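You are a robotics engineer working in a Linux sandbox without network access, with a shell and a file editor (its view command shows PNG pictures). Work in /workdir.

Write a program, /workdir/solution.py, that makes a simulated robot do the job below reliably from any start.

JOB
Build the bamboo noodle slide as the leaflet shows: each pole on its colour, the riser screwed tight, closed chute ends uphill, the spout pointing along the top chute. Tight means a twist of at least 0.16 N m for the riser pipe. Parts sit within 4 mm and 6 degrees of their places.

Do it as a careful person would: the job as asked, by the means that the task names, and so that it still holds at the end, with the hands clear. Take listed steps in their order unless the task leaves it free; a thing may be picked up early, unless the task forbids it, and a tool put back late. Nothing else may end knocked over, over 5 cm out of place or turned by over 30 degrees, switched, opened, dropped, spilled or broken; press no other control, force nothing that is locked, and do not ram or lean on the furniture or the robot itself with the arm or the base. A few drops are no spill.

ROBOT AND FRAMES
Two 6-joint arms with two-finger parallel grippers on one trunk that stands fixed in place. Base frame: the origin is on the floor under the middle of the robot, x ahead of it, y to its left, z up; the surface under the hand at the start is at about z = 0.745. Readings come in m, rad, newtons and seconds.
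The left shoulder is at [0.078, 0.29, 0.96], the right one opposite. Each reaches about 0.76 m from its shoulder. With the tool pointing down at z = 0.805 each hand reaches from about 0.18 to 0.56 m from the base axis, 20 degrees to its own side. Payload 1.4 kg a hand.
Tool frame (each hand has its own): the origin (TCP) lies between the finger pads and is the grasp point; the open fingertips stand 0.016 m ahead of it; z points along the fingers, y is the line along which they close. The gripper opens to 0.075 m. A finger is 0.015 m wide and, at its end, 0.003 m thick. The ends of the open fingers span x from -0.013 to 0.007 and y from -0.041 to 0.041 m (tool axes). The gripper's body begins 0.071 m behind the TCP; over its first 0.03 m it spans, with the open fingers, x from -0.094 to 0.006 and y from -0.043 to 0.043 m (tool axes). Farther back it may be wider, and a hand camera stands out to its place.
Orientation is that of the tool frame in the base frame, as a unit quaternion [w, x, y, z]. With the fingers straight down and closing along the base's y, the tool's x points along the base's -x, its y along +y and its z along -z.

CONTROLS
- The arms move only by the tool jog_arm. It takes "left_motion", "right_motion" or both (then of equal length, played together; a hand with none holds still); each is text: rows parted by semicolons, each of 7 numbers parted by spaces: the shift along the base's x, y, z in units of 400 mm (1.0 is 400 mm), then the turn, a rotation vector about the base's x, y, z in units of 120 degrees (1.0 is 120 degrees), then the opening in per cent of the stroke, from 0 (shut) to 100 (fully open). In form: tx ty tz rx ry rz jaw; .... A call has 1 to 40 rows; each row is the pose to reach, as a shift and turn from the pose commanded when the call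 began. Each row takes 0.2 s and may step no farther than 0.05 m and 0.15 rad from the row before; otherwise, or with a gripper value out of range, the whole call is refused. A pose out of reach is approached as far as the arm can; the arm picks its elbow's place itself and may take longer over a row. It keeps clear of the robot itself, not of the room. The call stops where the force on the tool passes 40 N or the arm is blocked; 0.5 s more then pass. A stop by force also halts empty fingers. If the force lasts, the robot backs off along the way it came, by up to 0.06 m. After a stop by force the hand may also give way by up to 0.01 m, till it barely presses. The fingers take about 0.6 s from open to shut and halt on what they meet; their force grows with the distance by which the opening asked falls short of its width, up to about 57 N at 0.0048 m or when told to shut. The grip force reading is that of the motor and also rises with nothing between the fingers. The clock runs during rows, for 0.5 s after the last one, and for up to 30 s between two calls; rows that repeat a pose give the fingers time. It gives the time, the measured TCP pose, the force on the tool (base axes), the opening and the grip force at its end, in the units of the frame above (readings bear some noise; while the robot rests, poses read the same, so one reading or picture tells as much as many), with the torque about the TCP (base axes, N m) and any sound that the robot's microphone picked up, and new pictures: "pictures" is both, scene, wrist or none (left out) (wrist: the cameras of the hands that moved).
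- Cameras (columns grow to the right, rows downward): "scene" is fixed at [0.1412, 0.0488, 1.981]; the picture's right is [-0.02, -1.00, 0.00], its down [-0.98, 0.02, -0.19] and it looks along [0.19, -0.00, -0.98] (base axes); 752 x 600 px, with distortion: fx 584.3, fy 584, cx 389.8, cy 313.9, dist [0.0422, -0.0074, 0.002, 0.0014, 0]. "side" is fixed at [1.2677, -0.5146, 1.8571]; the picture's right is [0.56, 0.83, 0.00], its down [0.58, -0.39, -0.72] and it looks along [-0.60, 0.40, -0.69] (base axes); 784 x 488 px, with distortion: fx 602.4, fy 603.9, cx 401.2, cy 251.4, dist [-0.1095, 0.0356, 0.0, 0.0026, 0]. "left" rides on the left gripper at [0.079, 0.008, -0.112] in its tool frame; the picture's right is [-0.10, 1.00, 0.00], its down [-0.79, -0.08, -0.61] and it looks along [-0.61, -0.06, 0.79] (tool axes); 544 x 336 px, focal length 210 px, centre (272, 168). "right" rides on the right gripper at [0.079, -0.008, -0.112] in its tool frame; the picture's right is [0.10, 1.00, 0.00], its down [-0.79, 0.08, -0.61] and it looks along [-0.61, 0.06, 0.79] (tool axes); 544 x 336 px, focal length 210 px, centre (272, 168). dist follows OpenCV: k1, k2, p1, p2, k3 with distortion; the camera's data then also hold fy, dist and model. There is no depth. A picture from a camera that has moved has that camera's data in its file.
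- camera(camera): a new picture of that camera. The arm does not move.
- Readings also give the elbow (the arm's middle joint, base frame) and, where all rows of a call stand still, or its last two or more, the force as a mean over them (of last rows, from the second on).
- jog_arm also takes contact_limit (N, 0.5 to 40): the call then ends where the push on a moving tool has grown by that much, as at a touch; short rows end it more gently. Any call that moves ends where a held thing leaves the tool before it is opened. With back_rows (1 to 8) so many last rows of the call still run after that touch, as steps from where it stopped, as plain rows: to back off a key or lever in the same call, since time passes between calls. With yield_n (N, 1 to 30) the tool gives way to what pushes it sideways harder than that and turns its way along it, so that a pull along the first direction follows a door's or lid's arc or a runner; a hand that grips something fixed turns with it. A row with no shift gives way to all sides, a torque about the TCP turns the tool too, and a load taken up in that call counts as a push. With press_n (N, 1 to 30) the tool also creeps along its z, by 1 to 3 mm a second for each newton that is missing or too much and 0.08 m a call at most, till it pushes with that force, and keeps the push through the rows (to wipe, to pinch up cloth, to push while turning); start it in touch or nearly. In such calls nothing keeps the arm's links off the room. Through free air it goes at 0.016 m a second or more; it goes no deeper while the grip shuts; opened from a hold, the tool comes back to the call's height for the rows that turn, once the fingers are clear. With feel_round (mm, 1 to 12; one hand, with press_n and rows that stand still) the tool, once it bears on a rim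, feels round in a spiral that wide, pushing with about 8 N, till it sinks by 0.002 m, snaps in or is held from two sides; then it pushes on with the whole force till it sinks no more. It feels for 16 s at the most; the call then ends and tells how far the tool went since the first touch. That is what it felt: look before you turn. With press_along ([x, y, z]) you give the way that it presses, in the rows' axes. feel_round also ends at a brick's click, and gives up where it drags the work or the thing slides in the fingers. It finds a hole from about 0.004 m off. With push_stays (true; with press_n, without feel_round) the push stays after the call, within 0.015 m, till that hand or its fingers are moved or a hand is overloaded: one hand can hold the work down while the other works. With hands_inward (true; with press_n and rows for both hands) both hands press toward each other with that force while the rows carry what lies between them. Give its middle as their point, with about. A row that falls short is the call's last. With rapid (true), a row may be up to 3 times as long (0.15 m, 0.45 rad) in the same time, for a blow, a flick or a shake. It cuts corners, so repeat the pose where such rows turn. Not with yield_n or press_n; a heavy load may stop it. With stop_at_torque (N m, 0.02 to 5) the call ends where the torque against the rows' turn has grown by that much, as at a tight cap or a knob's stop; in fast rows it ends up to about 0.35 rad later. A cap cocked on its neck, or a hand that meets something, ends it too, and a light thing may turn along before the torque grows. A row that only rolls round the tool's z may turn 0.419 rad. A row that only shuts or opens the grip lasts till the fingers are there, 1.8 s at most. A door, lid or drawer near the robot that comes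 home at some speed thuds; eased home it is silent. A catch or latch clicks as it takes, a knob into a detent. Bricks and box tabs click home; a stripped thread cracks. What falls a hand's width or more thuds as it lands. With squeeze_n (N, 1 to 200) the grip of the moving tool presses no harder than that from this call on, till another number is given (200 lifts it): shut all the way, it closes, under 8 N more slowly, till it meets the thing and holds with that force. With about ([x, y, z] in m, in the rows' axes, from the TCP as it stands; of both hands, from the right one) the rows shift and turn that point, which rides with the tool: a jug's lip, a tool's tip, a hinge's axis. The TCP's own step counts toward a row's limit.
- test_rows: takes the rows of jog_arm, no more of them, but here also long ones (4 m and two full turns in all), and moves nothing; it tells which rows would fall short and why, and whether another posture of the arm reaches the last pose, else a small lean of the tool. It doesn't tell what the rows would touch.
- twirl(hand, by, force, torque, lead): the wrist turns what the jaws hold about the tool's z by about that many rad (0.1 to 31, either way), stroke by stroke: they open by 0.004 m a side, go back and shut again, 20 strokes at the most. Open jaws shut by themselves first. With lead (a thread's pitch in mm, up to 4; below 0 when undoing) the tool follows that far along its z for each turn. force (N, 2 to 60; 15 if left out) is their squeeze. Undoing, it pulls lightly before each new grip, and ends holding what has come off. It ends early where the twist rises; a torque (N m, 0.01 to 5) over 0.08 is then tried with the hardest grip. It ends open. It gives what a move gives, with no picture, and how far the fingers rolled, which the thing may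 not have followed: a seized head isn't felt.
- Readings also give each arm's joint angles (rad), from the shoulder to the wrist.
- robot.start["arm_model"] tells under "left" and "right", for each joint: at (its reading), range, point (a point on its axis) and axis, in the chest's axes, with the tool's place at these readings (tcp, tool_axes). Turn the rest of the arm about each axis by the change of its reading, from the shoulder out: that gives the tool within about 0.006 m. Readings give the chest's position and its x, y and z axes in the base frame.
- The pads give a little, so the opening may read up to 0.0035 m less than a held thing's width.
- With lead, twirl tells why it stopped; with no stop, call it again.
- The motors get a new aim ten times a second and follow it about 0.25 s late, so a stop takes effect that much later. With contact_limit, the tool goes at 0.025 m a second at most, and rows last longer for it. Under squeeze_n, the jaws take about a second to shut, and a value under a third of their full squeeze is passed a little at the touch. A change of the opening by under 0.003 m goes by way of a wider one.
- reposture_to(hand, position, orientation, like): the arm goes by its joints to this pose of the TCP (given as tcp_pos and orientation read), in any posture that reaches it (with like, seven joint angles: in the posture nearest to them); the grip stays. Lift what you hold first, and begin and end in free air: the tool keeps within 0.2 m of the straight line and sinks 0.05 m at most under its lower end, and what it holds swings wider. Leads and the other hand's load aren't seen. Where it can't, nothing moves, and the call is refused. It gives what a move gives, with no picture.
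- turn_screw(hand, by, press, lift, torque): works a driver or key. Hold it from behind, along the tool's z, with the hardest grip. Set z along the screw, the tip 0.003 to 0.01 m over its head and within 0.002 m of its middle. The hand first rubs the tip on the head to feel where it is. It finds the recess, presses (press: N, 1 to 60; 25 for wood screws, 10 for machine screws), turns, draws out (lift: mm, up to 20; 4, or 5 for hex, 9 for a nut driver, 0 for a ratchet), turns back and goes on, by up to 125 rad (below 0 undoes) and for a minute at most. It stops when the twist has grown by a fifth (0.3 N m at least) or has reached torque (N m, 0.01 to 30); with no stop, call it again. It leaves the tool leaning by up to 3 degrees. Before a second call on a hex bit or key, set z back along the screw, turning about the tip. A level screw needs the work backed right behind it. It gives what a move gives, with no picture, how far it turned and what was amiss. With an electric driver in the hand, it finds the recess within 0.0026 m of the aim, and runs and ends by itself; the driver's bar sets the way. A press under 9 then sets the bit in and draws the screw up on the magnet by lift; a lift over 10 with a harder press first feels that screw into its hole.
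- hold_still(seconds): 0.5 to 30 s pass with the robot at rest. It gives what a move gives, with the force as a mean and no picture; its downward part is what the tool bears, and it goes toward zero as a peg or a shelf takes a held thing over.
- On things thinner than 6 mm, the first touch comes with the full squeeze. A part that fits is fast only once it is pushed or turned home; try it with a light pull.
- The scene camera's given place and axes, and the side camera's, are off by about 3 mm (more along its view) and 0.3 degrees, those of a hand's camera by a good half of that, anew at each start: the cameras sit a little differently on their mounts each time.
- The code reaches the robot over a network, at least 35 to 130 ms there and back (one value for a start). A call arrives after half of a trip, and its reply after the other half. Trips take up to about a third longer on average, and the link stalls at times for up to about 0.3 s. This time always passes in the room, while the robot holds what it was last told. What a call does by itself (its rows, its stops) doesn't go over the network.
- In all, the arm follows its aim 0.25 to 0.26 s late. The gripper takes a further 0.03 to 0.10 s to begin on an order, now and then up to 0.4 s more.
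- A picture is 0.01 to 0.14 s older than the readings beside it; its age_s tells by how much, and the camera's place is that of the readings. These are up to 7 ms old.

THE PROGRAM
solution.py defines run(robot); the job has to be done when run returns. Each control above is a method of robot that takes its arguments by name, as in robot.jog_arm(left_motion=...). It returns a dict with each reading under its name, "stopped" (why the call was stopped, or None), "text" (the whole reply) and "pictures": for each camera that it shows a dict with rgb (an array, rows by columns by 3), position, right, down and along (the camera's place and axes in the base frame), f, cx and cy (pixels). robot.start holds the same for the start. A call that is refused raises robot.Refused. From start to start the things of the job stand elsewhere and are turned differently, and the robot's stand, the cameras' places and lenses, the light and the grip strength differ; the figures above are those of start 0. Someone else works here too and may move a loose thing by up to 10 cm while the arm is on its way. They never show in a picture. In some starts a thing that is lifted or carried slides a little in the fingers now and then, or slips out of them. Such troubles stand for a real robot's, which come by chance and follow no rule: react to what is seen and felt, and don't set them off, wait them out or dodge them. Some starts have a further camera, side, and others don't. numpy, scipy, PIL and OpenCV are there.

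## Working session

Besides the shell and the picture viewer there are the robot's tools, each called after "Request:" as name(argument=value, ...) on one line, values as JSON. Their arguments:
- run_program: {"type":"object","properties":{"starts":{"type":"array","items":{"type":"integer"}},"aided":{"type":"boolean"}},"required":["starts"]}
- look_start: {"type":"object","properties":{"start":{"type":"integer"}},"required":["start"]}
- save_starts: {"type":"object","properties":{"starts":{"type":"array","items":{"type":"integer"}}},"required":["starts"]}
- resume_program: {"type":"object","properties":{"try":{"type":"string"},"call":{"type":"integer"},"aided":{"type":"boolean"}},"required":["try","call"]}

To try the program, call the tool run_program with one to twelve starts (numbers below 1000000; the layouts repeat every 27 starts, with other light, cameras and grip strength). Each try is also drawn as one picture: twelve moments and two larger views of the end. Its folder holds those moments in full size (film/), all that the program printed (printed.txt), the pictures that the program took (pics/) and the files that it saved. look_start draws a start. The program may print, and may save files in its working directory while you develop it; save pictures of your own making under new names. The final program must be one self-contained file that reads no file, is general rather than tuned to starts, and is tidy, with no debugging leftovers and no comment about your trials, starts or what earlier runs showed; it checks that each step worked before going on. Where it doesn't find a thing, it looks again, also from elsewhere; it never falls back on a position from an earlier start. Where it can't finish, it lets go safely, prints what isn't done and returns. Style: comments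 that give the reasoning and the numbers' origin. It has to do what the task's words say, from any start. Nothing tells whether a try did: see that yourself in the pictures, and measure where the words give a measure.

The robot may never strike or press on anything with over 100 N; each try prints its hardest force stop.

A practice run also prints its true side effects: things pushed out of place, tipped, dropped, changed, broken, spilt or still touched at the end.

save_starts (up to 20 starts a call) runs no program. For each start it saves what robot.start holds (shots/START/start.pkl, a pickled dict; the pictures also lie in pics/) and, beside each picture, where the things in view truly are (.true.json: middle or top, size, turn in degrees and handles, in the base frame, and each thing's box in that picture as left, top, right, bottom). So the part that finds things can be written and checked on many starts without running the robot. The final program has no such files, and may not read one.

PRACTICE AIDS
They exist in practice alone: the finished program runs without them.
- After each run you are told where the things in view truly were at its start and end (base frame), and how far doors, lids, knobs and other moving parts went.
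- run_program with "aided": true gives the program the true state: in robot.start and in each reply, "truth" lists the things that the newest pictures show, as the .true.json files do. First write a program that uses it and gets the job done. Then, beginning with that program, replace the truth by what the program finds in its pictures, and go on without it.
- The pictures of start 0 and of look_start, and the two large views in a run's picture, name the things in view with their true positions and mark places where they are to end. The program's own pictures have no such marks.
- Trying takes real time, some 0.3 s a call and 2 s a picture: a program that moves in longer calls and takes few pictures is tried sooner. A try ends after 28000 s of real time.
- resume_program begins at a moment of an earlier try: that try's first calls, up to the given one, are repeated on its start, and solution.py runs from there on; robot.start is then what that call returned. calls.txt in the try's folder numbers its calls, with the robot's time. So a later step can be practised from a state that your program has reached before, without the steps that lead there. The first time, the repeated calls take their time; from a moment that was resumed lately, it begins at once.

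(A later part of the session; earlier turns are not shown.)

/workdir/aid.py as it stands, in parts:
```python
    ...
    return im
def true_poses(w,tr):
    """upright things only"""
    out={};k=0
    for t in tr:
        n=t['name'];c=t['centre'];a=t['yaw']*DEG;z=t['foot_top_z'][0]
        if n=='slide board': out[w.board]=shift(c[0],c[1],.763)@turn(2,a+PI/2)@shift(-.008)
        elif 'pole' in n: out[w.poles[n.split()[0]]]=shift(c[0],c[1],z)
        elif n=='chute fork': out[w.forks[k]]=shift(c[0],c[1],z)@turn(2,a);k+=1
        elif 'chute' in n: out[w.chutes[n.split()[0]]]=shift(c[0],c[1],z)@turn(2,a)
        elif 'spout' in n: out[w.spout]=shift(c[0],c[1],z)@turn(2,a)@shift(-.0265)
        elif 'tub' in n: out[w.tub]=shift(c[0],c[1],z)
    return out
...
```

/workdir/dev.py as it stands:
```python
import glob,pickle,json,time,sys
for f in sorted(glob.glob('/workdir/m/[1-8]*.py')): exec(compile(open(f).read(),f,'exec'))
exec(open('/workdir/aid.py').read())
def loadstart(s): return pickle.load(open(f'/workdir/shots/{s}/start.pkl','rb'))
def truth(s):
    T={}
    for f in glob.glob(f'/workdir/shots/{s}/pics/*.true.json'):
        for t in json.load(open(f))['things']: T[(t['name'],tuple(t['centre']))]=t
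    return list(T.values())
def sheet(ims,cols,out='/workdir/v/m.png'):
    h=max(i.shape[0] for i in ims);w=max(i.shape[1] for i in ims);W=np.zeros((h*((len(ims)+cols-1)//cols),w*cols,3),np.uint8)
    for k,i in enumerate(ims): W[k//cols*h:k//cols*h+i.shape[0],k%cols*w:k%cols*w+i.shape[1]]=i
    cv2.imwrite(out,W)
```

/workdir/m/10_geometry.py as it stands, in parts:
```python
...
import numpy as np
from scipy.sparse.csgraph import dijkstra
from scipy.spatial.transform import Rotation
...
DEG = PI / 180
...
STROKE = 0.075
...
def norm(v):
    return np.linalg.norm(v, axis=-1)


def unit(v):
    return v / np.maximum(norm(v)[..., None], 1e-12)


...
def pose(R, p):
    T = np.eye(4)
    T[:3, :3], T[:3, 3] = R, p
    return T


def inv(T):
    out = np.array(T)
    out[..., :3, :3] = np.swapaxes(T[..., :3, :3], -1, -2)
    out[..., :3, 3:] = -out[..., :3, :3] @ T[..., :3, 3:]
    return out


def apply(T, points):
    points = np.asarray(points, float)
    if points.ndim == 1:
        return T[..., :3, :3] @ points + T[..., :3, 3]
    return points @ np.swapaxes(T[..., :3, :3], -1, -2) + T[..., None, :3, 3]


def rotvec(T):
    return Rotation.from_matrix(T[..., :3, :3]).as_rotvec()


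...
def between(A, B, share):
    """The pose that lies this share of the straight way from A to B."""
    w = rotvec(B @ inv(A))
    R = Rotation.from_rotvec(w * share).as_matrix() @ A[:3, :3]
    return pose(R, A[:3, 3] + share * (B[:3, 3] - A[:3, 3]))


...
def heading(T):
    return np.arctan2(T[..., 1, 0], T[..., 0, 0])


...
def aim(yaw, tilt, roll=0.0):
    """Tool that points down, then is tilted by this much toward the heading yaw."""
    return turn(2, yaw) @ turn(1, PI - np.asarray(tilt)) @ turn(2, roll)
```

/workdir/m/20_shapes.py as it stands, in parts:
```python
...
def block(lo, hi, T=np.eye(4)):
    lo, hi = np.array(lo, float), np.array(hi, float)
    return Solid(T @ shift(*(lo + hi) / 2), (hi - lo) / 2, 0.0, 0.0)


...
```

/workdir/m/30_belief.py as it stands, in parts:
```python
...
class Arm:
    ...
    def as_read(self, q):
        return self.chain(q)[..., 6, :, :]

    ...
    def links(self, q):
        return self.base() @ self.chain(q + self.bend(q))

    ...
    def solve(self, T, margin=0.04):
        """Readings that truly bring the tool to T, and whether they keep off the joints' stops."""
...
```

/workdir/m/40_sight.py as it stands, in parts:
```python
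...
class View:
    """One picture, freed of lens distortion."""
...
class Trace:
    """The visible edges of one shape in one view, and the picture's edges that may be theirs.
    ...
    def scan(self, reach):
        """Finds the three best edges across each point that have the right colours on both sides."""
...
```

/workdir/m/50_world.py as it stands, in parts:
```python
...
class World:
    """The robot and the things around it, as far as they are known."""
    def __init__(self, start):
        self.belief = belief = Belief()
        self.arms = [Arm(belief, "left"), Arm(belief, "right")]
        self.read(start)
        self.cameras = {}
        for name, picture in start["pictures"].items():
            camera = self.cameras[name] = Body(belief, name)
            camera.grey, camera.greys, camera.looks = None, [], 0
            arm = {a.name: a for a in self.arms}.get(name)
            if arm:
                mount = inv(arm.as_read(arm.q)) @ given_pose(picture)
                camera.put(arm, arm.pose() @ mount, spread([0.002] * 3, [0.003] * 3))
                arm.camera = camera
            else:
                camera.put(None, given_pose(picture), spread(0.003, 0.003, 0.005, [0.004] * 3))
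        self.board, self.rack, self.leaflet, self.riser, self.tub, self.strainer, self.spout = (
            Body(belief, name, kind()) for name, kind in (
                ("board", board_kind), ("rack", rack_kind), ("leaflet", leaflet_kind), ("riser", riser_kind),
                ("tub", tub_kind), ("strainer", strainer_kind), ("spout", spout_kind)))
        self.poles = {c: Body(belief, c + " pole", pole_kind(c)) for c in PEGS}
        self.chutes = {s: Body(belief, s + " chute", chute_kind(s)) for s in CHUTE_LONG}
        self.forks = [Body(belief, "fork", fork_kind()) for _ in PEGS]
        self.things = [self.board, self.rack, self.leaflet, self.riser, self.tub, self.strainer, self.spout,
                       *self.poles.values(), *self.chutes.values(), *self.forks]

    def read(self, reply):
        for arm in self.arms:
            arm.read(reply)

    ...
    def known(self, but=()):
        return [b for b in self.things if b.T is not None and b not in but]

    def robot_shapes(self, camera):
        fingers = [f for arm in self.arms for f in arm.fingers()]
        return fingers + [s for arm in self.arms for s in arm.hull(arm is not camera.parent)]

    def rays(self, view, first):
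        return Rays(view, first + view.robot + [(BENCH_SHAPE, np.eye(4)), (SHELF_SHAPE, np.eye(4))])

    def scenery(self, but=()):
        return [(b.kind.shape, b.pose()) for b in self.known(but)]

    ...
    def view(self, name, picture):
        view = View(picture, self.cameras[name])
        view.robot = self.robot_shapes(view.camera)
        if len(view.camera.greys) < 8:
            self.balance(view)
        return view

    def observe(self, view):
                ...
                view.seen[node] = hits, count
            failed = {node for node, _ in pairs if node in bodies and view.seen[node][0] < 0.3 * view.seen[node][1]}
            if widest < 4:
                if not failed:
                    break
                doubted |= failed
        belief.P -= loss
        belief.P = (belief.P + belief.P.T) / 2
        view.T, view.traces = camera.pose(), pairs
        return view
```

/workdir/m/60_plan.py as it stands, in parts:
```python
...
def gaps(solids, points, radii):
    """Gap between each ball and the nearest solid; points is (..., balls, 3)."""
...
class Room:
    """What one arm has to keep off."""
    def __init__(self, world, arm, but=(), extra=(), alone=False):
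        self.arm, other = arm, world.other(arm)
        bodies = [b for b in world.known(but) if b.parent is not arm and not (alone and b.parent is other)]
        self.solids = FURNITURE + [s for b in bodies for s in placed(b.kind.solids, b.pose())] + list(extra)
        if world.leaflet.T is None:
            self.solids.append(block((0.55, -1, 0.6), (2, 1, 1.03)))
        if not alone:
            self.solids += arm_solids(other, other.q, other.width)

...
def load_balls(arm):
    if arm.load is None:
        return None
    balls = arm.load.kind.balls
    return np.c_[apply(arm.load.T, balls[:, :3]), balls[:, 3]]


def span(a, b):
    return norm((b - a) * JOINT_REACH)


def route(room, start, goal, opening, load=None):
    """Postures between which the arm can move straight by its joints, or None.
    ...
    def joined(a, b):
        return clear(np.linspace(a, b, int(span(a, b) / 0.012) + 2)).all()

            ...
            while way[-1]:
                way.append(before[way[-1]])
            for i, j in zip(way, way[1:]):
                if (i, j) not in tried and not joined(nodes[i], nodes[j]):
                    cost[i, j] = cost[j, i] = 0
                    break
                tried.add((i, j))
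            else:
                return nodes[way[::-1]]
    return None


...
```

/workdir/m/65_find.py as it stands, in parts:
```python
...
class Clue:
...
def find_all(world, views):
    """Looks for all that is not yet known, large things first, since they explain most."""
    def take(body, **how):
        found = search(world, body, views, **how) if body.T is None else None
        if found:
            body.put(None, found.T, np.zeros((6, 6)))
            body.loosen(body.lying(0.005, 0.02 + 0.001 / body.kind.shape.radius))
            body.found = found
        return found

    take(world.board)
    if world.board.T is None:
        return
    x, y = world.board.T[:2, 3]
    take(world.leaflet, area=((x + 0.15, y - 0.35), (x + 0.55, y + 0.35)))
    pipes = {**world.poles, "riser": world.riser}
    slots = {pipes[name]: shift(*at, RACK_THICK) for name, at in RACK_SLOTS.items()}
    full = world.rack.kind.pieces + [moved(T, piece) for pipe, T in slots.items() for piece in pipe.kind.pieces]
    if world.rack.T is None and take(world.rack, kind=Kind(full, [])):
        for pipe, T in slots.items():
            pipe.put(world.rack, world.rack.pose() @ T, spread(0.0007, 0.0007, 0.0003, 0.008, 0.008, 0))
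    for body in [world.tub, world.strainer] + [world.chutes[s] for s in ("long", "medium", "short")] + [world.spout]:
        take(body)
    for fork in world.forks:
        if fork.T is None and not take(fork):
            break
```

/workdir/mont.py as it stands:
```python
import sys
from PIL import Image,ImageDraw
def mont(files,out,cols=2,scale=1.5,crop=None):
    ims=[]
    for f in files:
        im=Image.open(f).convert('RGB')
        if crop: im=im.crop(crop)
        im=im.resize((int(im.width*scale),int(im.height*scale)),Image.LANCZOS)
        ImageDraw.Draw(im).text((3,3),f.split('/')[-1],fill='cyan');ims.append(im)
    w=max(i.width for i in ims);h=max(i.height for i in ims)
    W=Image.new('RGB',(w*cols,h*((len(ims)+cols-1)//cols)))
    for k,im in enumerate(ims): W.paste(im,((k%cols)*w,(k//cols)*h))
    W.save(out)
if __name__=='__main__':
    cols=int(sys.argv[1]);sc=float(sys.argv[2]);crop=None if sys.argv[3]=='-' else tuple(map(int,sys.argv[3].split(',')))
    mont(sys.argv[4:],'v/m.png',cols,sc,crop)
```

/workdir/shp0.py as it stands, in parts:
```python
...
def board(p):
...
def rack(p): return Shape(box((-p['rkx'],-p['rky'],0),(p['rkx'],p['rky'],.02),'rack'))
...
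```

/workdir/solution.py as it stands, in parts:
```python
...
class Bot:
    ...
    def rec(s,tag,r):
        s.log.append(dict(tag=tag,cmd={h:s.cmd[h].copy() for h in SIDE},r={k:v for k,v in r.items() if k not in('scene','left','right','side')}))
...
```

```bash
cd /workdir && cat > m/70_rig.py <<'E'
# ------------------------------------------------------------------------------------------ moving

class Trouble(Exception):
    """A step did not go as planned."""


def paced(arm, postures, stride):
    """Rows along a fine row of postures. None is longer than its stride or than jog_arm allows."""
    T = arm.as_read(postures)
    rows = np.max([span(postures[:-1], postures[1:]) / stride, norm(np.diff(T[:, :3, 3], axis=0)) / 0.045,
                   norm(rotvec(T[1:] @ inv(T[:-1]))) / 0.13], 0)
    time = np.r_[0, np.cumsum(rows + 1e-9)]
    ticks = np.linspace(0, time[-1], math.ceil(time[-1]) + 1)[1:]
    return np.stack([np.interp(ticks, time, joint) for joint in postures.T], -1)


def viewpoints(world, arm, target, near, far, margin, extra=(), through=(), count=1500):
    """Postures in free air from which the hand's camera has the point in clear sight."""
    rng = np.random.default_rng(arm.camera.looks)
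    x, y = target[:2] - arm.shoulder[:2, 3]
    tool = aim(math.atan2(y, x) + rng.uniform(-1.5, 1.5, count), rng.uniform(-0.7, 1.4, count),
               rng.uniform(-1.8, 1.8, count) * rng.uniform(0, 1, count))
    # The fingers fill the lower half of the picture.
    ray = unit(np.c_[rng.uniform(-0.6, 0.6, count), rng.uniform(-0.5, -0.2, count), np.ones(count)])
    ray = (tool @ arm.camera.T)[:, :3, :3] @ ray[..., None] * rng.uniform(near, far, (count, 1, 1))
    eye = target - ray[..., 0]
    tool[:, :3, 3] = eye - tool[:, :3, :3] @ arm.camera.T[:3, 3]
    q, ok = arm.solve(tool, 0.15)
    ok[ok] = Room(world, arm, extra=extra).gap(q[ok], arm.opening, load_balls(arm)) > margin
    line = eye[ok, None] + ray[ok, None, :, 0] * np.linspace(0.05, 0.9, 24)[:, None]
    return q[ok][gaps(Room(world, arm, through).solids, line, 0.0).min(-1) > 0.002]


class Rig:
    """Moves the robot and takes its pictures, and keeps the world up to date with both."""

    def __init__(self, robot):
        self.robot, self.world = robot, World(robot.start)
        self.fixed = [name for name, camera in self.world.cameras.items() if camera.parent is None]

    def shoot(self, name):
        return self.world.view(name, self.robot.camera(camera=name)["pictures"][name])

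    def look(self, *names):
        return [self.world.observe(self.shoot(name)) for name in names]

    def jog(self, arm, postures, **options):
        """Plays the postures and tells why that was stopped, or None."""
        # The last row is repeated so that the arm is at rest when it is read.
        postures = np.vstack([postures, postures[-1:]])
        while len(postures):
            here, poses = arm.as_read(arm.aimed), arm.as_read(postures[:40])
            turns = rotvec(poses @ inv(here))
            n = max(1, np.cumprod(norm(turns) < 2.6).sum())
            rows = np.c_[(poses[:n, :3, 3] - here[:3, 3]) / 0.4, turns[:n] / (120 * DEG),
                         np.full(n, 100 * arm.opening / STROKE)]
            text = ";".join(" ".join("%.6f" % value for value in row) for row in rows)
            self.reply = self.robot.jog_arm(**{arm.name + "_motion": text}, **options)
            self.world.read(self.reply)
            arm.aimed, postures = postures[n - 1], postures[n:]
            if self.reply["stopped"] or "press_n" in options:
                arm.aimed = arm.q
                return self.reply["stopped"]
        return None

    def jaws(self, arm, opening, **options):
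        arm.opening = min(opening, STROKE)
        self.jog(arm, [arm.aimed], **options)

    def glide(self, arm, T, stride=0.012, **options):
        """Moves the tool along a straight line."""
        start = arm.links(arm.aimed)[6]
        q, ok = arm.solve(np.array([between(start, T, share) for share in np.linspace(0, 1, 17)]), 0.0)
        if not ok[1:].all():
            raise Trouble("a straight move is out of the %s arm's reach" % arm.name)
        return self.jog(arm, paced(arm, q, stride), **options)

    def settle(self, arm, T, about=(0, 0, 0), tolerance=0.0006):
        """Friction holds the arm some millimetres off its command; what is missing is added to it."""
        for _ in range(4):
            here = arm.pose()
            if math.dist(apply(here, about), apply(T, about)) < tolerance and norm(rotvec(T @ inv(here))) < 0.012:
                break
            arm.aimed = arm.q
            self.glide(arm, T)

    def travel(self, arm, goal, but=()):
        """Moves to a posture by a way that keeps off everything; slowly where it is narrow."""
        room, load = Room(self.world, arm, but), load_balls(arm)
        opening = arm.width if arm.load else arm.opening
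        way = route(room, arm.aimed, goal, opening, load)
        if way is None:
            raise Trouble("the %s arm finds no free way" % arm.name)
        rows = []
        for a, b in zip(way, way[1:]):
            fine = np.linspace(a, b, int(span(a, b) / 0.006) + 2)
            gap = minimum_filter1d(room.gap(fine, opening, load), 9)
            rows += list(paced(arm, fine, np.clip(1.2 * gap[1:], 0.012, 0.05))) + [b] * int(gap[-1] < 0.03)
        stop = self.jog(arm, rows)
        if stop:
            raise Trouble("the %s arm was stopped on its way: %s" % (arm.name, stop))

    def park(self, arm):
        """Folds the arm to its own side, out of the fixed cameras' sight of the bench."""
        rest = np.array([1.3 * arm.side, -0.6, 2.1, 0.9, 0, 0])
        if span(arm.aimed, rest) > 0.02:
            self.travel(arm, rest)

    def travel_to_any(self, arm, postures):
        for q in postures[:4]:
            if route(Room(self.world, arm), arm.aimed, q, arm.opening, load_balls(arm)) is not None:
                self.travel(arm, q)
                return True
        return False

    def glance(self, arm, target, near=0.2, far=0.33, through=()):
        """Takes the hand's camera to a place near its present one from which it sees the point."""
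        q = viewpoints(self.world, arm, np.asarray(target, float), near, far, 0.035, through=through)
        moved_there = self.travel_to_any(arm, q[np.argsort(span(arm.q, q))[::max(1, len(q) // 12)]][1:])
        return self.look(arm.name) if moved_there else []
E
python3 - <<'E'
s=open('/workdir/m/10_geometry.py').read()
s=s.replace("from scipy.sparse","from scipy.ndimage import minimum_filter1d\nfrom scipy.sparse")
open('/workdir/m/10_geometry.py','w').write(s)
s=open('/workdir/m/60_plan.py').read()
s=s.replace('''        if world.leaflet.T is None:
            self.solids.append(block((0.55, -1, 0.6), (2, 1, 1.03)))
''','''        # As long as things are missing, the room that they may take up is shunned.
        if world.leaflet.T is None or world.rack.T is None:
            self.solids.append(block((0.55 if world.rack.T is not None else 0.39, -1, 0.6), (2, 1, 1.03)))
        if world.surveying:
            self.solids.append(block((0.15, -1, 0.6), (2, 1, 0.8 if world.board.T is not None else 0.87)))
''')
open('/workdir/m/60_plan.py','w').write(s)
s=open('/workdir/m/50_world.py').read()
s=s.replace('''        self.read(start)
''','''        self.read(start)
        self.surveying = True
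''')
s=s.replace("view.T, view.traces = camera.pose(), pairs","view.T = camera.pose()")
open('/workdir/m/50_world.py','w').write(s)
s=open('/workdir/m/65_find.py').read()
s=s.replace("    take(world.board)\n","    take(world.board, area=((0.2, -0.25), (0.55, 0.4)))\n")
open('/workdir/m/65_find.py','w').write(s)
E
cat > rec.py <<'E'
# ---- development recorder
import pickle,time,os,base64,zlib
np.set_printoptions(precision=4,suppress=True,linewidth=170)
def snap(w):
    nodes=w.belief.nodes;ix=lambda n:None if n is None else nodes.index(n);out=[]
    for n in nodes:
        d={k:v for k,v in n.__dict__.items() if k not in('belief','kind','parent','load','camera','index','found','goal_fn')}
        for k in('parent','load'):
            if hasattr(n,k): d['@'+k]=ix(getattr(n,k))
        out.append(d)
    return zlib.compress(pickle.dumps((w.belief.P.astype(np.float64),out,{k:v for k,v in w.__dict__.items() if isinstance(v,(bool,int,float,str))})),1)
def restore(w,s):
    P,out,misc=pickle.loads(zlib.decompress(s));w.belief.P=P;nodes=w.belief.nodes;w.__dict__.update(misc)
    for n,d in zip(nodes,out):
        for k,v in d.items():
            if k[0]=='@': setattr(n,k[1:],None if v is None else nodes[v])
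            else: setattr(n,k,v)
def overlay(w,view,sc=2,text=''):
    im=cv2.resize((255*(view.rgb[:,:,::-1]/255)**.7).astype(np.uint8),None,fx=sc,fy=sc,interpolation=cv2.INTER_CUBIC)
    sh=w.scenery();rays=w.rays(view,sh)
    for i,(s,T) in enumerate(sh):
        t=Trace(rays,i,s,T)
        if t.count:
            t.scan(2);ok=(np.minimum(2.5*t.score,1)*np.exp(-(t.offset/1.3)**2)).max(1)>.4
            for u,o,tl in zip(t.uv,ok,t.telling): cv2.circle(im,tuple(int(v) for v in((u+.5)*sc-.5)*16),12,(255,255,0) if o else (255,0,255) if tl else (160,160,160),-1,cv2.LINE_AA,4)
    cv2.putText(im,text,(4,14),0,.5,(0,255,255),1)
    return im
class Spy:
    """counts calls and logs them"""
    def __init__(s,robot,n=0):
        s._r=robot;s.n=n;s.start=robot.start;s.Refused=robot.Refused;s.t0=time.time();s.tr=0;s.f=open('trace.pkl','wb');s.rig=None;s.clock=0;s.pics=0
    def put(s,*a): pickle.dump(a,s.f);s.f.flush()
    def __getattr__(s,k):
        def f(**kw):
            t=time.time();r=getattr(s._r,k)(**kw);s.tr+=time.time()-t;s.n+=1;s.clock=r.get('clock',s.clock);s.pics+=len(r.get('pictures') or ())
            s.put('call',s.n,k,kw,{a:b for a,b in r.items() if a not in('pictures','scene','side','left','right')})
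            if k!='camera':
                t=[l for l in r['text'].split('\n') if not l.startswith(('clock','left_','right_','left joints','right joints','chest','truth'))]
                if t or r['stopped']: print('   [%d]'%s.n,k,{a:b for a,b in kw.items() if 'motion' not in a},'|'.join(t)[:300],'STOP:' if r['stopped'] else '',r['stopped'] or '')
            return r
        return f
def spy_on(robot,n=0):
    global SPY
    SPY=Spy(robot,n);old=World.observe
    def observe(w,view):
        before=snap(w);v=old(w,view);SPY.put('look',SPY.n,view.camera.name,before,snap(w),{b.name+str(b.index.start):c for b,c in v.seen.items()});return v
    World.observe=observe
    return SPY
def say(*a): print('[%d %.0fs]'%(SPY.n,SPY.clock),*a,flush=True)
def mark(w,tag): SPY.put('mark',SPY.n,tag,snap(w));say('MARK',tag)
def done(): say('real %.0f s, robot calls %.0f s, %d pics'%(time.time()-SPY.t0,SPY.tr,SPY.pics))
E
cat > build.py <<'E'
"""python3 build.py [tail.py [try call]]"""
import sys,glob,pickle,base64
src='\n\n'.join(open(f).read().rstrip('\n')+'\n' for f in sorted(glob.glob('/workdir/m/[1-9]*.py')))
if len(sys.argv)>1:
    src+='\n'+open('/workdir/rec.py').read()
    res=None
    if len(sys.argv)>2:
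        f=open(glob.glob('/workdir/runs/'+sys.argv[2]+'*/trace.pkl')[0],'rb')
        while True:
            e=pickle.load(f)
            if e[0]=='mark' and (str(e[1])==sys.argv[3] or e[2]==sys.argv[3]): break
        res=(e[1],base64.b64encode(e[3]).decode());print('resume at call',e[1],e[2])
    src+='\nRESUME=%r\n'%(res,)+open(sys.argv[1]).read()
open('/workdir/solution.py','w').write(src)
compile(src,'s','exec')
E
mkdir -p x; cat > x/s1.py <<'E'
def run(robot):
    rig=Rig(spy_on(robot));w=rig.world
    try:
        for arm in w.arms: rig.park(arm)
        V=[rig.shoot(c) for c in rig.fixed];mark(w,'parked')
        find_all(w,V);say([b.name for b in w.things if b.T is None])
        for v in V: w.observe(v)
        L,R=w.arms
        B=w.board.pose()
        for arm,ts in((L,[apply(B,(0,0.1,0)),(0.35,0.5,.75),(0.55,0.3,.75),apply(B,(0.2,0,0))]),(R,[apply(B,(0,-0.1,0)),(0.3,-0.35,.75),(0.5,-0.45,.75),(0.62,-0.2,.75)])):
            for t in ts:
                v=rig.glance(arm,t);V+=v;say(arm.name,len(v),arm.errors[:6].round(3))
                rig.look('scene')
            rig.park(arm)
        find_all(w,V);say([b.name for b in w.things if b.T is None]);mark(w,'surveyed')
        for b in w.known(): print(b.name,b.pose()[:3,3],round(heading(b.pose())/DEG,1))
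    finally: done()
E
python3 - <<'E'
s=open('/workdir/aid.py').read()
s=s[s.index('def true_poses'):]
open('/workdir/aid.py','w').write(s)
s=open('/workdir/dev.py').read()
s=s.replace("exec(open('/workdir/aid.py').read())","exec(open('/workdir/rec.py').read());exec(open('/workdir/aid.py').read())")
s+='''
def trace(run):
    f=open(glob.glob('/workdir/runs/'+run+'*/trace.pkl')[0],'rb');out=[]
    while True:
        try: out.append(pickle.load(f))
        except Exception: return out
def rundir(run): return glob.glob('/workdir/runs/'+run+'*')[0]
def pic(run,n,cam):
    p='%s/pics/%03d_%s'%(rundir(run),n,cam);d=json.load(open(p+'.json'));d['rgb']=cv2.imread(p+'.png')[:,:,::-1];return d
def world_of(run,s):
    st=loadstart(int(rundir(run).split('start')[-1].split('_')[0])%27)
    P,out,_=pickle.loads(zlib.decompress(s))
    if not any(d['name']=='side' for d in out): del st['pictures']['side']
    w=World(st);restore(w,s);return w
def view_of(w,run,e):
    v=View(pic(run,e[1],e[2]),w.cameras[e[2]]);v.robot=w.robot_shapes(v.camera);return v
'''
open('/workdir/dev.py','w').write(s)
E
cat > fake.py <<'E'
"""kinematic stand-in for offline smoke tests"""
exec(open('dev.py').read())
for s in map(int,sys.argv[1:]):
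    st=loadstart(s);w=World(st);t=time.time();o=[]
    for arm in w.arms:
        rest=np.array([1.3 * arm.side, -0.6, 2.1, 0.9, 0, 0]);room=Room(w,arm)
        way=route(room,arm.q,rest,.075);o.append((None if way is None else len(way),room.gap(np.array([arm.q,rest]),.075)))
        arm.q=rest
    print(s,o,round(time.time()-t,2))
print(arm.pose())
E
python3 fake.py 0 4 7 15 21 22
```

```text
0 [(2, array([0.0303, 0.04  ])), (2, array([0.04, 0.04]))] 0.01
4 [(8, array([0.04, 0.04])), (2, array([0.04, 0.04]))] 0.02
7 [(8, array([0.04, 0.04])), (2, array([0.0217, 0.04  ]))] 0.02
15 [(8, array([0.04, 0.04])), (2, array([0.04, 0.04]))] 0.02
21 [(8, array([0.04, 0.04])), (2, array([0.04, 0.04]))] 0.02
22 [(8, array([0.04, 0.04])), (2, array([0.04, 0.04]))] 0.02
[[-0.1992  0.9636  0.1786  0.124 ]
 [ 0.7175  0.2675 -0.6432 -0.5304]
 [-0.6675  0.     -0.7446  1.0461]
 [ 0.      0.      0.      1.    ]]
```

```bash
cd /workdir && python3 - <<'E'
s=open('/workdir/m/60_plan.py').read()
s=s.replace('''            else:
                return nodes[way[::-1]]
''','''            else:
                short = [0]
                while short[-1] != 1:
                    short.append(next(k for k, k2 in zip(way, way[1:])
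                                      if k2 == short[-1] or joined(nodes[short[-1]], nodes[k])))
                return nodes[short]
''')
open('/workdir/m/60_plan.py','w').write(s)
E
python3 fake.py 4 7 15 | head -3; python3 build.py x/s1.py
```

```text
4 [(3, array([0.04, 0.04])), (2, array([0.04, 0.04]))] 0.03
7 [(3, array([0.04, 0.04])), (2, array([0.0217, 0.04  ]))] 0.03
15 [(3, array([0.04, 0.04])), (2, array([0.04, 0.04]))] 0.03
```

Request:
run_program(starts=[0,1,4,15])

```text
start 0: the program ran to its end; ended at 19 s after 12 calls; force stops 0; side effects: none; picture: runs/007_start0/film.png
truly, at the start (base frame, m): slide board middle [0.337, 0.154, 0.803], turned -89.0 degrees; medium chute middle [0.321, 0.507, 0.757], turned -180.0 degrees; short chute middle [0.284, 0.43, 0.757], turned 180.0 degrees; long chute middle [0.385, 0.608, 0.757], turned -167.0 degrees; red banded pole middle [0.471, -0.193, 0.808], turned -92.0 degrees; chute fork middle [0.517, 0.091, 0.765], turned -1.0 degrees; blue banded pole middle [0.473, -0.133, 0.836], turned -92.0 degrees; chute fork middle [0.544, -0.011, 0.765], turned -179.0 degrees; white banded pole middle [0.47, -0.253, 0.831], turned -92.0 degrees; chute fork middle [0.46, -0.321, 0.765], turned 99.0 degrees; yellow banded pole middle [0.533, -0.135, 0.87], turned -92.0 degrees; chute fork middle [0.659, -0.133, 0.765], turned 151.0 degrees; black banded pole middle [0.53, -0.254, 0.859], turned -92.0 degrees; chute fork middle [0.379, -0.279, 0.765], turned 1.0 degrees; bamboo spout middle [0.258, -0.317, 0.762], turned -11.0 degrees; wooden tub middle [0.271, -0.165, 0.769], turned -93.0 degrees
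truly, at the end (base frame, m): slide board middle [0.337, 0.154, 0.803], turned -89.0 degrees; medium chute middle [0.321, 0.507, 0.757], turned -180.0 degrees; short chute middle [0.284, 0.43, 0.757], turned 180.0 degrees; long chute middle [0.385, 0.608, 0.757], turned -167.0 degrees; red banded pole middle [0.471, -0.193, 0.808], turned -92.0 degrees; chute fork middle [0.517, 0.091, 0.765], turned -1.0 degrees; blue banded pole middle [0.473, -0.133, 0.836], turned -92.0 degrees; chute fork middle [0.544, -0.011, 0.765], turned -179.0 degrees; white banded pole middle [0.47, -0.253, 0.831], turned -92.0 degrees; chute fork middle [0.46, -0.321, 0.765], turned 99.0 degrees; yellow banded pole middle [0.533, -0.135, 0.87], turned -92.0 degrees; chute fork middle [0.659, -0.133, 0.765], turned 151.0 degrees; black banded pole middle [0.53, -0.254, 0.859], turned -92.0 degrees; chute fork middle [0.379, -0.279, 0.765], turned 1.0 degrees; bamboo spout middle [0.258, -0.317, 0.762], turned -11.0 degrees; wooden tub middle [0.271, -0.165, 0.769], turned -93.0 degrees
[4 9s] MARK parked
[4 9s] ['leaflet']
[4 9s] left 0 [0. 0. 0. 0. 0. 0.]
[5 9s] left 0 [0. 0. 0. 0. 0. 0.]
[6 9s] left 0 [0. 0. 0. 0. 0. 0.]
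[7 9s] left 0 [0. 0. 0. 0. 0. 0.]
[8 9s] right 0 [0. 0. 0. 0. 0. 0.]
[9 9s] right 0 [0. 0. 0. 0. 0. 0.]
[10 9s] right 0 [0. 0. 0. 0. 0. 0.]
[11 9s] right 0 [0. 0. 0. 0. 0. 0.]
[12 9s] []
[12 9s] MARK surveyed
board [0.333  0.1538 0.7631] 1.4
rack [ 0.5053 -0.193   0.745 ] -2.0
leaflet [0.9326 0.1192 0.7455] 179.0
riser [ 0.535  -0.1939  0.7649] -2.0
tub [ 0.2749 -0.1645  0.7453] -0.8
strainer [0.5521 0.4071 0.7458] 0.3
spout [ 0.2355 -0.3108  0.7451] -11.1
red pole [ 0.4748 -0.1922  0.765 ] -2.0
white pole [ 0.473  -0.2519  0.7648] -2.0
blue pole [ 0.4767 -0.1321  0.7652] -2.0
black pole [ 0.533  -0.2543  0.7647] -2.0
yellow pole [ 0.5372 -0.1343  0.7651] -2.0
short chute [0.2878 0.4295 0.7449] 179.8
medium chute [0.3248 0.5072 0.7447] -179.9
long chute [0.3893 0.6077 0.7449] -166.8
fork [ 0.663  -0.1334  0.7452] 151.8
fork [0.5213 0.091  0.7451] -1.2
fork [ 0.5483 -0.0109  0.7452] 1.0
fork [ 0.382  -0.2794  0.7451] 1.3
fork [ 0.4637 -0.3213  0.7452] 99.6
[12 9s] real 37 s, robot calls 23 s, 10 pics

start 1: the program crashed; ended at 11 s after 4 calls; force stops 0; side effects: none; picture: runs/007_start1/film.png
truly, at the start (base frame, m): slide board middle [0.283, 0.088, 0.803], turned -91.0 degrees; medium chute middle [0.317, 0.458, 0.757], turned -180.0 degrees; short chute middle [0.25, 0.366, 0.757], turned 175.0 degrees; long chute middle [0.387, 0.551, 0.757], turned -170.0 degrees; red banded pole middle [0.432, -0.234, 0.808], turned -96.0 degrees; chute fork middle [0.473, 0.028, 0.765], turned 144.0 degrees; blue banded pole middle [0.439, -0.174, 0.836], turned -96.0 degrees; chute fork middle [0.343, -0.353, 0.765], turned -15.0 degrees; white banded pole middle [0.426, -0.293, 0.831], turned -96.0 degrees; chute fork middle [0.599,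 -0.255, 0.765], turned 3.0 degrees; yellow banded pole middle [0.499, -0.181, 0.87], turned -96.0 degrees; chute fork middle [0.342, -0.273, 0.765], turned -108.0 degrees; black banded pole middle [0.485, -0.3, 0.859], turned -96.0 degrees; chute fork middle [0.449, -0.376, 0.765], turned -103.0 degrees; bamboo spout middle [0.208, -0.339, 0.762], turned 11.0 degrees; wooden tub middle [0.204, -0.216, 0.769], turned -91.0 degrees
truly, at the end (base frame, m): slide board middle [0.283, 0.088, 0.803], turned -91.0 degrees; medium chute middle [0.317, 0.458, 0.757], turned -180.0 degrees; short chute middle [0.25, 0.366, 0.757], turned 175.0 degrees; long chute middle [0.387, 0.551, 0.757], turned -170.0 degrees; red banded pole middle [0.432, -0.234, 0.808], turned -96.0 degrees; chute fork middle [0.473, 0.028, 0.765], turned 144.0 degrees; blue banded pole middle [0.439, -0.174, 0.836], turned -96.0 degrees; chute fork middle [0.343, -0.353, 0.765], turned -15.0 degrees; white banded pole middle [0.426, -0.293, 0.831], turned -96.0 degrees; chute fork middle [0.599, -0.255, 0.765], turned 3.0 degrees; yellow banded pole middle [0.499, -0.181, 0.87], turned -96.0 degrees; chute fork middle [0.342, -0.273, 0.765], turned -108.0 degrees; black banded pole middle [0.485, -0.3, 0.859], turned -96.0 degrees; chute fork middle [0.449, -0.376, 0.765], turned -103.0 degrees; bamboo spout middle [0.208, -0.339, 0.762], turned 11.0 degrees; wooden tub middle [0.204, -0.216, 0.769], turned -91.0 degrees
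[4 10s] MARK parked
[4 10s] ['board', 'rack', 'leaflet', 'riser', 'tub', 'strainer', 'spout', 'red pole', 'white pole', 'blue pole', 'black pole', 'yellow pole', 'short chute', 'medium chute', 'long chute', 'fork', 'fork', 'fork', 'fork', 'fork']
[4 10s] real 10 s, robot calls 8 s, 2 pics
Traceback (most recent call last):
  File "solution.py", line 1558, in run
    for arm,ts in((L,[apply(B,(0,0.1,0)),(0.35,0.5,.75),(0.55,0.3,.75),apply(B,(0.2,0,0))]),(R,[apply(B,(0,-0.1,0)),(0.3,-0.35,.75),(0.5,-0.45,.75),(0.62,-0.2,.75)])):
                      ~~~~~^^^^^^^^^^^^^
  File "solution.py", line 72, in apply
    return T[..., :3, :3] @ points + T[..., :3, 3]
           ~^^^^^^^^^^^^^
TypeError: 'NoneType' object is not subscriptable

start 4: the program ran to its end; ended at 22 s after 12 calls; force stops 0; side effects: none; picture: runs/007_start4/film.png
truly, at the start (base frame, m): slide board middle [0.336, 0.008, 0.803], turned -86.0 degrees; medium chute middle [0.36, 0.355, 0.757], turned -180.0 degrees; short chute middle [0.29, 0.28, 0.757], turned 180.0 degrees; long chute middle [0.456, 0.478, 0.757], turned -160.0 degrees; red banded pole middle [0.508, -0.326, 0.808], turned -91.0 degrees; chute fork middle [0.528, -0.067, 0.765], turned -155.0 degrees; blue banded pole middle [0.509, -0.266, 0.836], turned -91.0 degrees; chute fork middle [0.397, -0.258, 0.765], turned -127.0 degrees; white banded pole middle [0.507, -0.386, 0.831], turned -91.0 degrees; chute fork middle [0.427, -0.342, 0.765], turned -66.0 degrees; yellow banded pole middle [0.569, -0.267, 0.87], turned -91.0 degrees; chute fork middle [0.4, -0.419, 0.765], turned 136.0 degrees; black banded pole middle [0.567, -0.387, 0.859], turned -91.0 degrees; chute fork middle [0.606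, -0.459, 0.765], turned 68.0 degrees; bamboo spout middle [0.256, -0.44, 0.762], turned 169.0 degrees; wooden tub middle [0.257, -0.305, 0.769], turned -86.0 degrees
truly, at the end (base frame, m): slide board middle [0.336, 0.008, 0.803], turned -86.0 degrees; medium chute middle [0.36, 0.355, 0.757], turned -180.0 degrees; short chute middle [0.29, 0.28, 0.757], turned 180.0 degrees; long chute middle [0.456, 0.478, 0.757], turned -160.0 degrees; red banded pole middle [0.508, -0.326, 0.808], turned -91.0 degrees; chute fork middle [0.528, -0.067, 0.765], turned -155.0 degrees; blue banded pole middle [0.509, -0.266, 0.836], turned -91.0 degrees; chute fork middle [0.397, -0.258, 0.765], turned -127.0 degrees; white banded pole middle [0.507, -0.386, 0.831], turned -91.0 degrees; chute fork middle [0.427, -0.342, 0.765], turned -66.0 degrees; yellow banded pole middle [0.569, -0.267, 0.87], turned -91.0 degrees; chute fork middle [0.4, -0.419, 0.765], turned 136.0 degrees; black banded pole middle [0.567, -0.387, 0.859], turned -91.0 degrees; chute fork middle [0.606, -0.459, 0.765], turned 68.0 degrees; bamboo spout middle [0.256, -0.44, 0.762], turned 169.0 degrees; wooden tub middle [0.257, -0.305, 0.769], turned -86.0 degrees
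[4 11s] MARK parked
[4 11s] ['leaflet', 'spout', 'fork']
[4 11s] left 0 [0. 0. 0. 0. 0. 0.]
[5 11s] left 0 [0. 0. 0. 0. 0. 0.]
[6 11s] left 0 [0. 0. 0. 0. 0. 0.]
[7 11s] left 0 [0. 0. 0. 0. 0. 0.]
[8 11s] right 0 [0. 0. 0. 0. 0. 0.]
[9 11s] right 0 [0. 0. 0. 0. 0. 0.]
[10 11s] right 0 [0. 0. 0. 0. 0. 0.]
[11 11s] right 0 [0. 0. 0. 0. 0. 0.]
[12 11s] ['leaflet', 'fork']
[12 11s] MARK surveyed
board [0.3244 0.0039 0.7635] 4.2
rack [ 0.5348 -0.3292  0.7453] -0.7
riser [ 0.5651 -0.3292  0.7651] -0.7
tub [ 0.2534 -0.3075  0.7454] 0.3
strainer [0.5436 0.252  0.7457] -0.1
spout [ 0.2793 -0.4481  0.745 ] 169.1
red pole [ 0.5047 -0.3289  0.7654] -0.7
white pole [ 0.5043 -0.3888  0.7653] -0.7
blue pole [ 0.5055 -0.2685  0.7653] -0.7
black pole [ 0.564  -0.3899  0.7651] -0.7
yellow pole [ 0.5658 -0.2697  0.7653] -0.7
short chute [0.2844 0.277  0.7449] 179.8
medium chute [0.355  0.352  0.7453] 0.1
long chute [0.4503 0.4746 0.7448] -159.4
fork [ 0.4243 -0.3451  0.7455] 114.0
fork [ 0.3975 -0.4217  0.7452] 136.2
fork [ 0.5243 -0.0701  0.7451] 25.4
fork [ 0.3936 -0.2608  0.7452] 52.4
[12 11s] real 35 s, robot calls 23 s, 10 pics

start 15: the program ran to its end; ended at 19 s after 12 calls; force stops 0; side effects: none; picture: runs/007_start15/film.png
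truly, at the start (base frame, m): slide board middle [0.395, -0.047, 0.803], turned -88.0 degrees; medium chute middle [0.41, 0.305, 0.757], turned -180.0 degrees; short chute middle [0.337, 0.223, 0.757], turned 173.0 degrees; long chute middle [0.404, 0.433, 0.757], turned 157.0 degrees; red banded pole middle [0.509, -0.384, 0.808], turned -102.0 degrees; chute fork middle [0.596, -0.236, 0.765], turned -165.0 degrees; blue banded pole middle [0.521, -0.325, 0.836], turned -102.0 degrees; chute fork middle [0.666, -0.412, 0.765], turned 57.0 degrees; white banded pole middle [0.496, -0.443, 0.831], turned -102.0 degrees; chute fork middle [0.415, -0.502, 0.765], turned -111.0 degrees; yellow banded pole middle [0.58, -0.338, 0.87], turned -102.0 degrees; chute fork middle [0.434, -0.319, 0.765], turned -168.0 degrees; black banded pole middle [0.555, -0.455, 0.859], turned -102.0 degrees; chute fork middle [0.555, -0.527, 0.765], turned 104.0 degrees; bamboo spout middle [0.265, -0.486, 0.762], turned 68.0 degrees; wooden tub middle [0.31, -0.345, 0.769], turned -90.0 degrees
truly, at the end (base frame, m): slide board middle [0.395, -0.047, 0.803], turned -88.0 degrees; medium chute middle [0.41, 0.305, 0.757], turned -180.0 degrees; short chute middle [0.337, 0.223, 0.757], turned 173.0 degrees; long chute middle [0.404, 0.433, 0.757], turned 157.0 degrees; red banded pole middle [0.509, -0.384, 0.808], turned -102.0 degrees; chute fork middle [0.596, -0.236, 0.765], turned -165.0 degrees; blue banded pole middle [0.521, -0.325, 0.836], turned -102.0 degrees; chute fork middle [0.666, -0.412, 0.765], turned 57.0 degrees; white banded pole middle [0.496, -0.443, 0.831], turned -102.0 degrees; chute fork middle [0.415, -0.502, 0.765], turned -111.0 degrees; yellow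 banded pole middle [0.58, -0.338, 0.87], turned -102.0 degrees; chute fork middle [0.434, -0.319, 0.765], turned -168.0 degrees; black banded pole middle [0.555, -0.455, 0.859], turned -102.0 degrees; chute fork middle [0.555, -0.527, 0.765], turned 104.0 degrees; bamboo spout middle [0.265, -0.486, 0.762], turned 68.0 degrees; wooden tub middle [0.31, -0.345, 0.769], turned -90.0 degrees
[4 10s] MARK parked
[4 10s] ['fork', 'fork', 'fork']
[4 10s] left 0 [0. 0. 0. 0. 0. 0.]
[5 10s] left 0 [0. 0. 0. 0. 0. 0.]
[6 10s] left 0 [0. 0. 0. 0. 0. 0.]
[7 10s] left 0 [0. 0. 0. 0. 0. 0.]
[8 10s] right 0 [0. 0. 0. 0. 0. 0.]
[9 10s] right 0 [0. 0. 0. 0. 0. 0.]
[10 10s] right 0 [0. 0. 0. 0. 0. 0.]
[11 10s] right 0 [0. 0. 0. 0. 0. 0.]
[12 10s] ['fork', 'fork']
[12 10s] MARK surveyed
board [ 0.3891 -0.0534  0.7641] 2.4
rack [ 0.5397 -0.396   0.7456] -12.0
leaflet [0.8473 0.0854 0.747 ] 0.1
riser [ 0.5687 -0.4019  0.7654] -12.0
tub [ 0.3114 -0.3515  0.7456] -0.6
strainer [0.6571 0.1961 0.7462] -0.5
spout [ 0.2567 -0.5167  0.745 ] 70.2
red pole [ 0.51   -0.3895  0.7657] -12.0
white pole [ 0.4974 -0.4483  0.7657] -12.0
blue pole [ 0.5224 -0.331   0.7657] -12.0
black pole [ 0.5564 -0.4608  0.7654] -12.0
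yellow pole [ 0.5816 -0.3433  0.7654] -12.0
short chute [0.3377 0.2175 0.745 ] 173.3
medium chute [0.4108 0.2999 0.7452] 180.0
long chute [0.4047 0.4278 0.7446] 156.9
fork [ 0.5979 -0.242   0.7454] 14.8
fork [ 0.4165 -0.5086  0.7452] 69.3
fork [ 0.5576 -0.5343  0.7451] 104.0
[12 10s] real 35 s, robot calls 21 s, 10 pics
```

```bash
cd /workdir && python3 - <<'E'
s=open('rec.py').read()
s=s.replace("def say(*a): print('[%d %.0fs]'%(SPY.n,SPY.clock),*a,flush=True)","LOG=[]\ndef note(*a):\n    if not LOG: LOG.append(open('log.txt','w'))\n    print(*a,file=LOG[0],flush=True)\ndef say(*a): note('[%d %.0fs]'%(SPY.n,SPY.clock),*a)")
s=s.replace("if t or r['stopped']: print(","if t or r['stopped']: note(")
open('rec.py','w').write(s)
E
python3 mont.py 2 1 - runs/007_start1/pics/003_scene.png runs/007_start1/pics/004_side.png runs/007_start4/pics/003_scene.png runs/007_start15/pics/003_scene.png
```

```text
Traceback (most recent call last):
  File "/workdir/mont.py", line 16, in <module>
    mont(sys.argv[4:],'v/m.png',cols,sc,crop)
    ~~~~^^^^^^^^^^^^^^^^^^^^^^^^^^^^^^^^^^^^^
  File "/workdir/mont.py", line 6, in mont
    im=Image.open(f).convert('RGB')
       ~~~~~~~~~~^^^
FileNotFoundError: [Errno 2] No such file or directory: 'runs/007_start1/pics/003_scene.png'
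```

View /workdir/v/m.png

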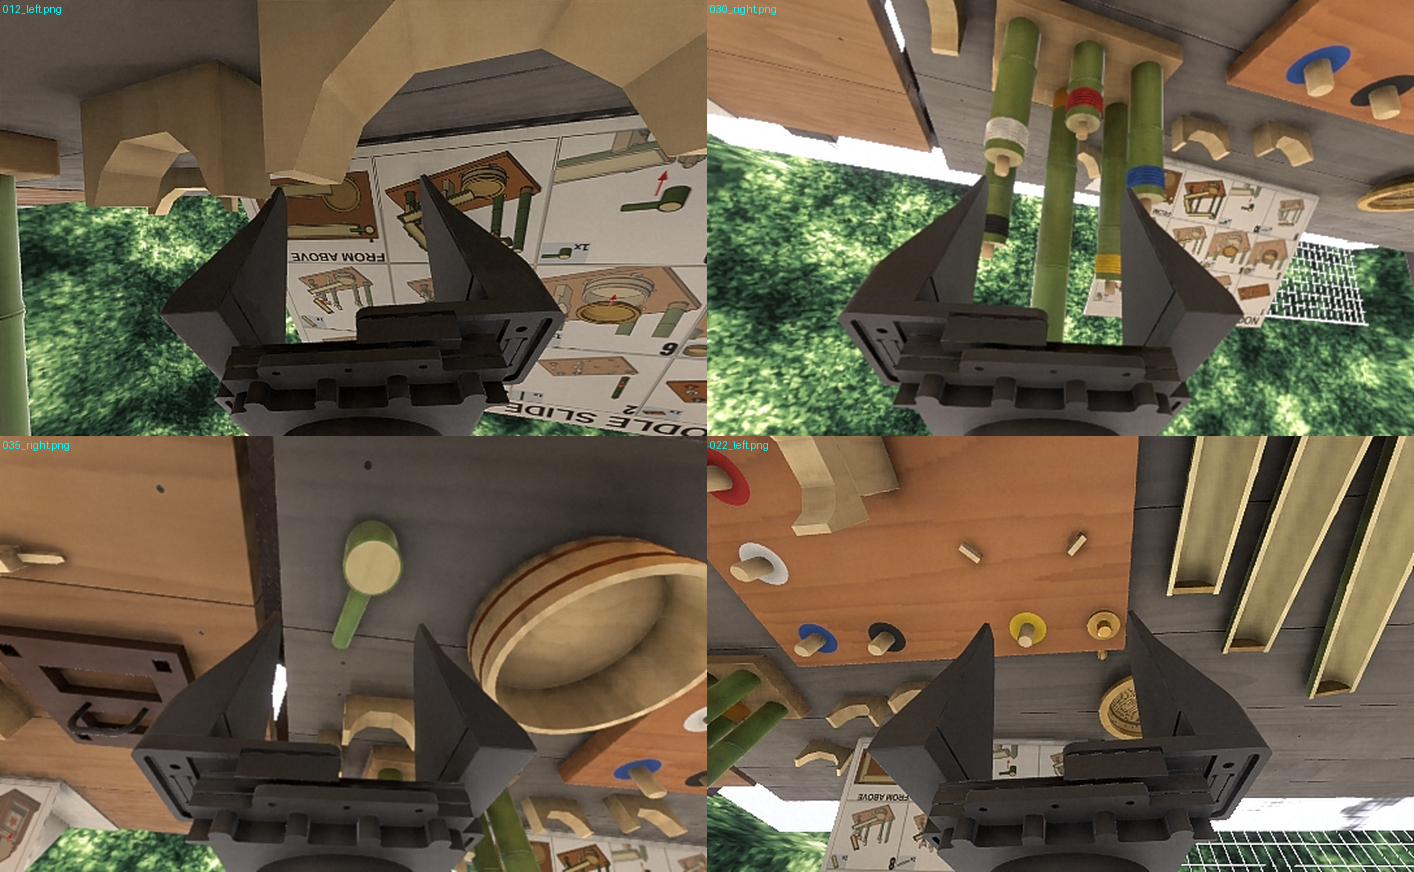

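```bash
cd /workdir && ls runs/007_start1/pics runs/007_start4/pics | grep png | tr '\n' ' '; cat runs/007_start4/calls.txt | tr '\n' ';'; grep -n "side" /dev/null; python3 mont.py 2 1 - runs/007_start1/pics/001_scene.png runs/007_start1/pics/002_side.png runs/007_start4/pics/001_scene.png runs/007_start15/pics/001_scene.png
```

```text
000_left.png 000_right.png 000_scene.png 000_side.png 004_scene.png 005_side.png 000_left.png 000_right.png 000_scene.png 000_side.png 004_scene.png 005_side.png 006_scene.png 007_scene.png 008_scene.png 009_scene.png 010_scene.png 011_scene.png 012_scene.png 013_scene.png 1 6.9 s jog_arm;2 11.4 s jog_arm;3 11.6 s camera;4 11.8 s camera;5 20.5 s camera;6 20.7 s camera;7 21.0 s camera;8 21.2 s camera;9 21.4 s camera;10 21.7 s camera;11 21.9 s camera;12 22.2 s camera;Traceback (most recent call last):
  File "/workdir/mont.py", line 16, in <module>
    mont(sys.argv[4:],'v/m.png',cols,sc,crop)
    ~~~~^^^^^^^^^^^^^^^^^^^^^^^^^^^^^^^^^^^^^
  File "/workdir/mont.py", line 6, in mont
    im=Image.open(f).convert('RGB')
       ~~~~~~~~~~^^^
    fp = builtins.open(filename, "rb")
FileNotFoundError: [Errno 2] No such file or directory: 'runs/007_start1/pics/001_scene.png'
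```

```bash
cd /workdir && sed -i "s/(rundir(run),n,cam)/(rundir(run),n+1,cam)/" dev.py; python3 mont.py 2 1 - runs/007_start1/pics/004_scene.png runs/007_start1/pics/005_side.png runs/007_start4/pics/004_scene.png runs/007_start15/pics/004_scene.png
```

```text
(no output)
```

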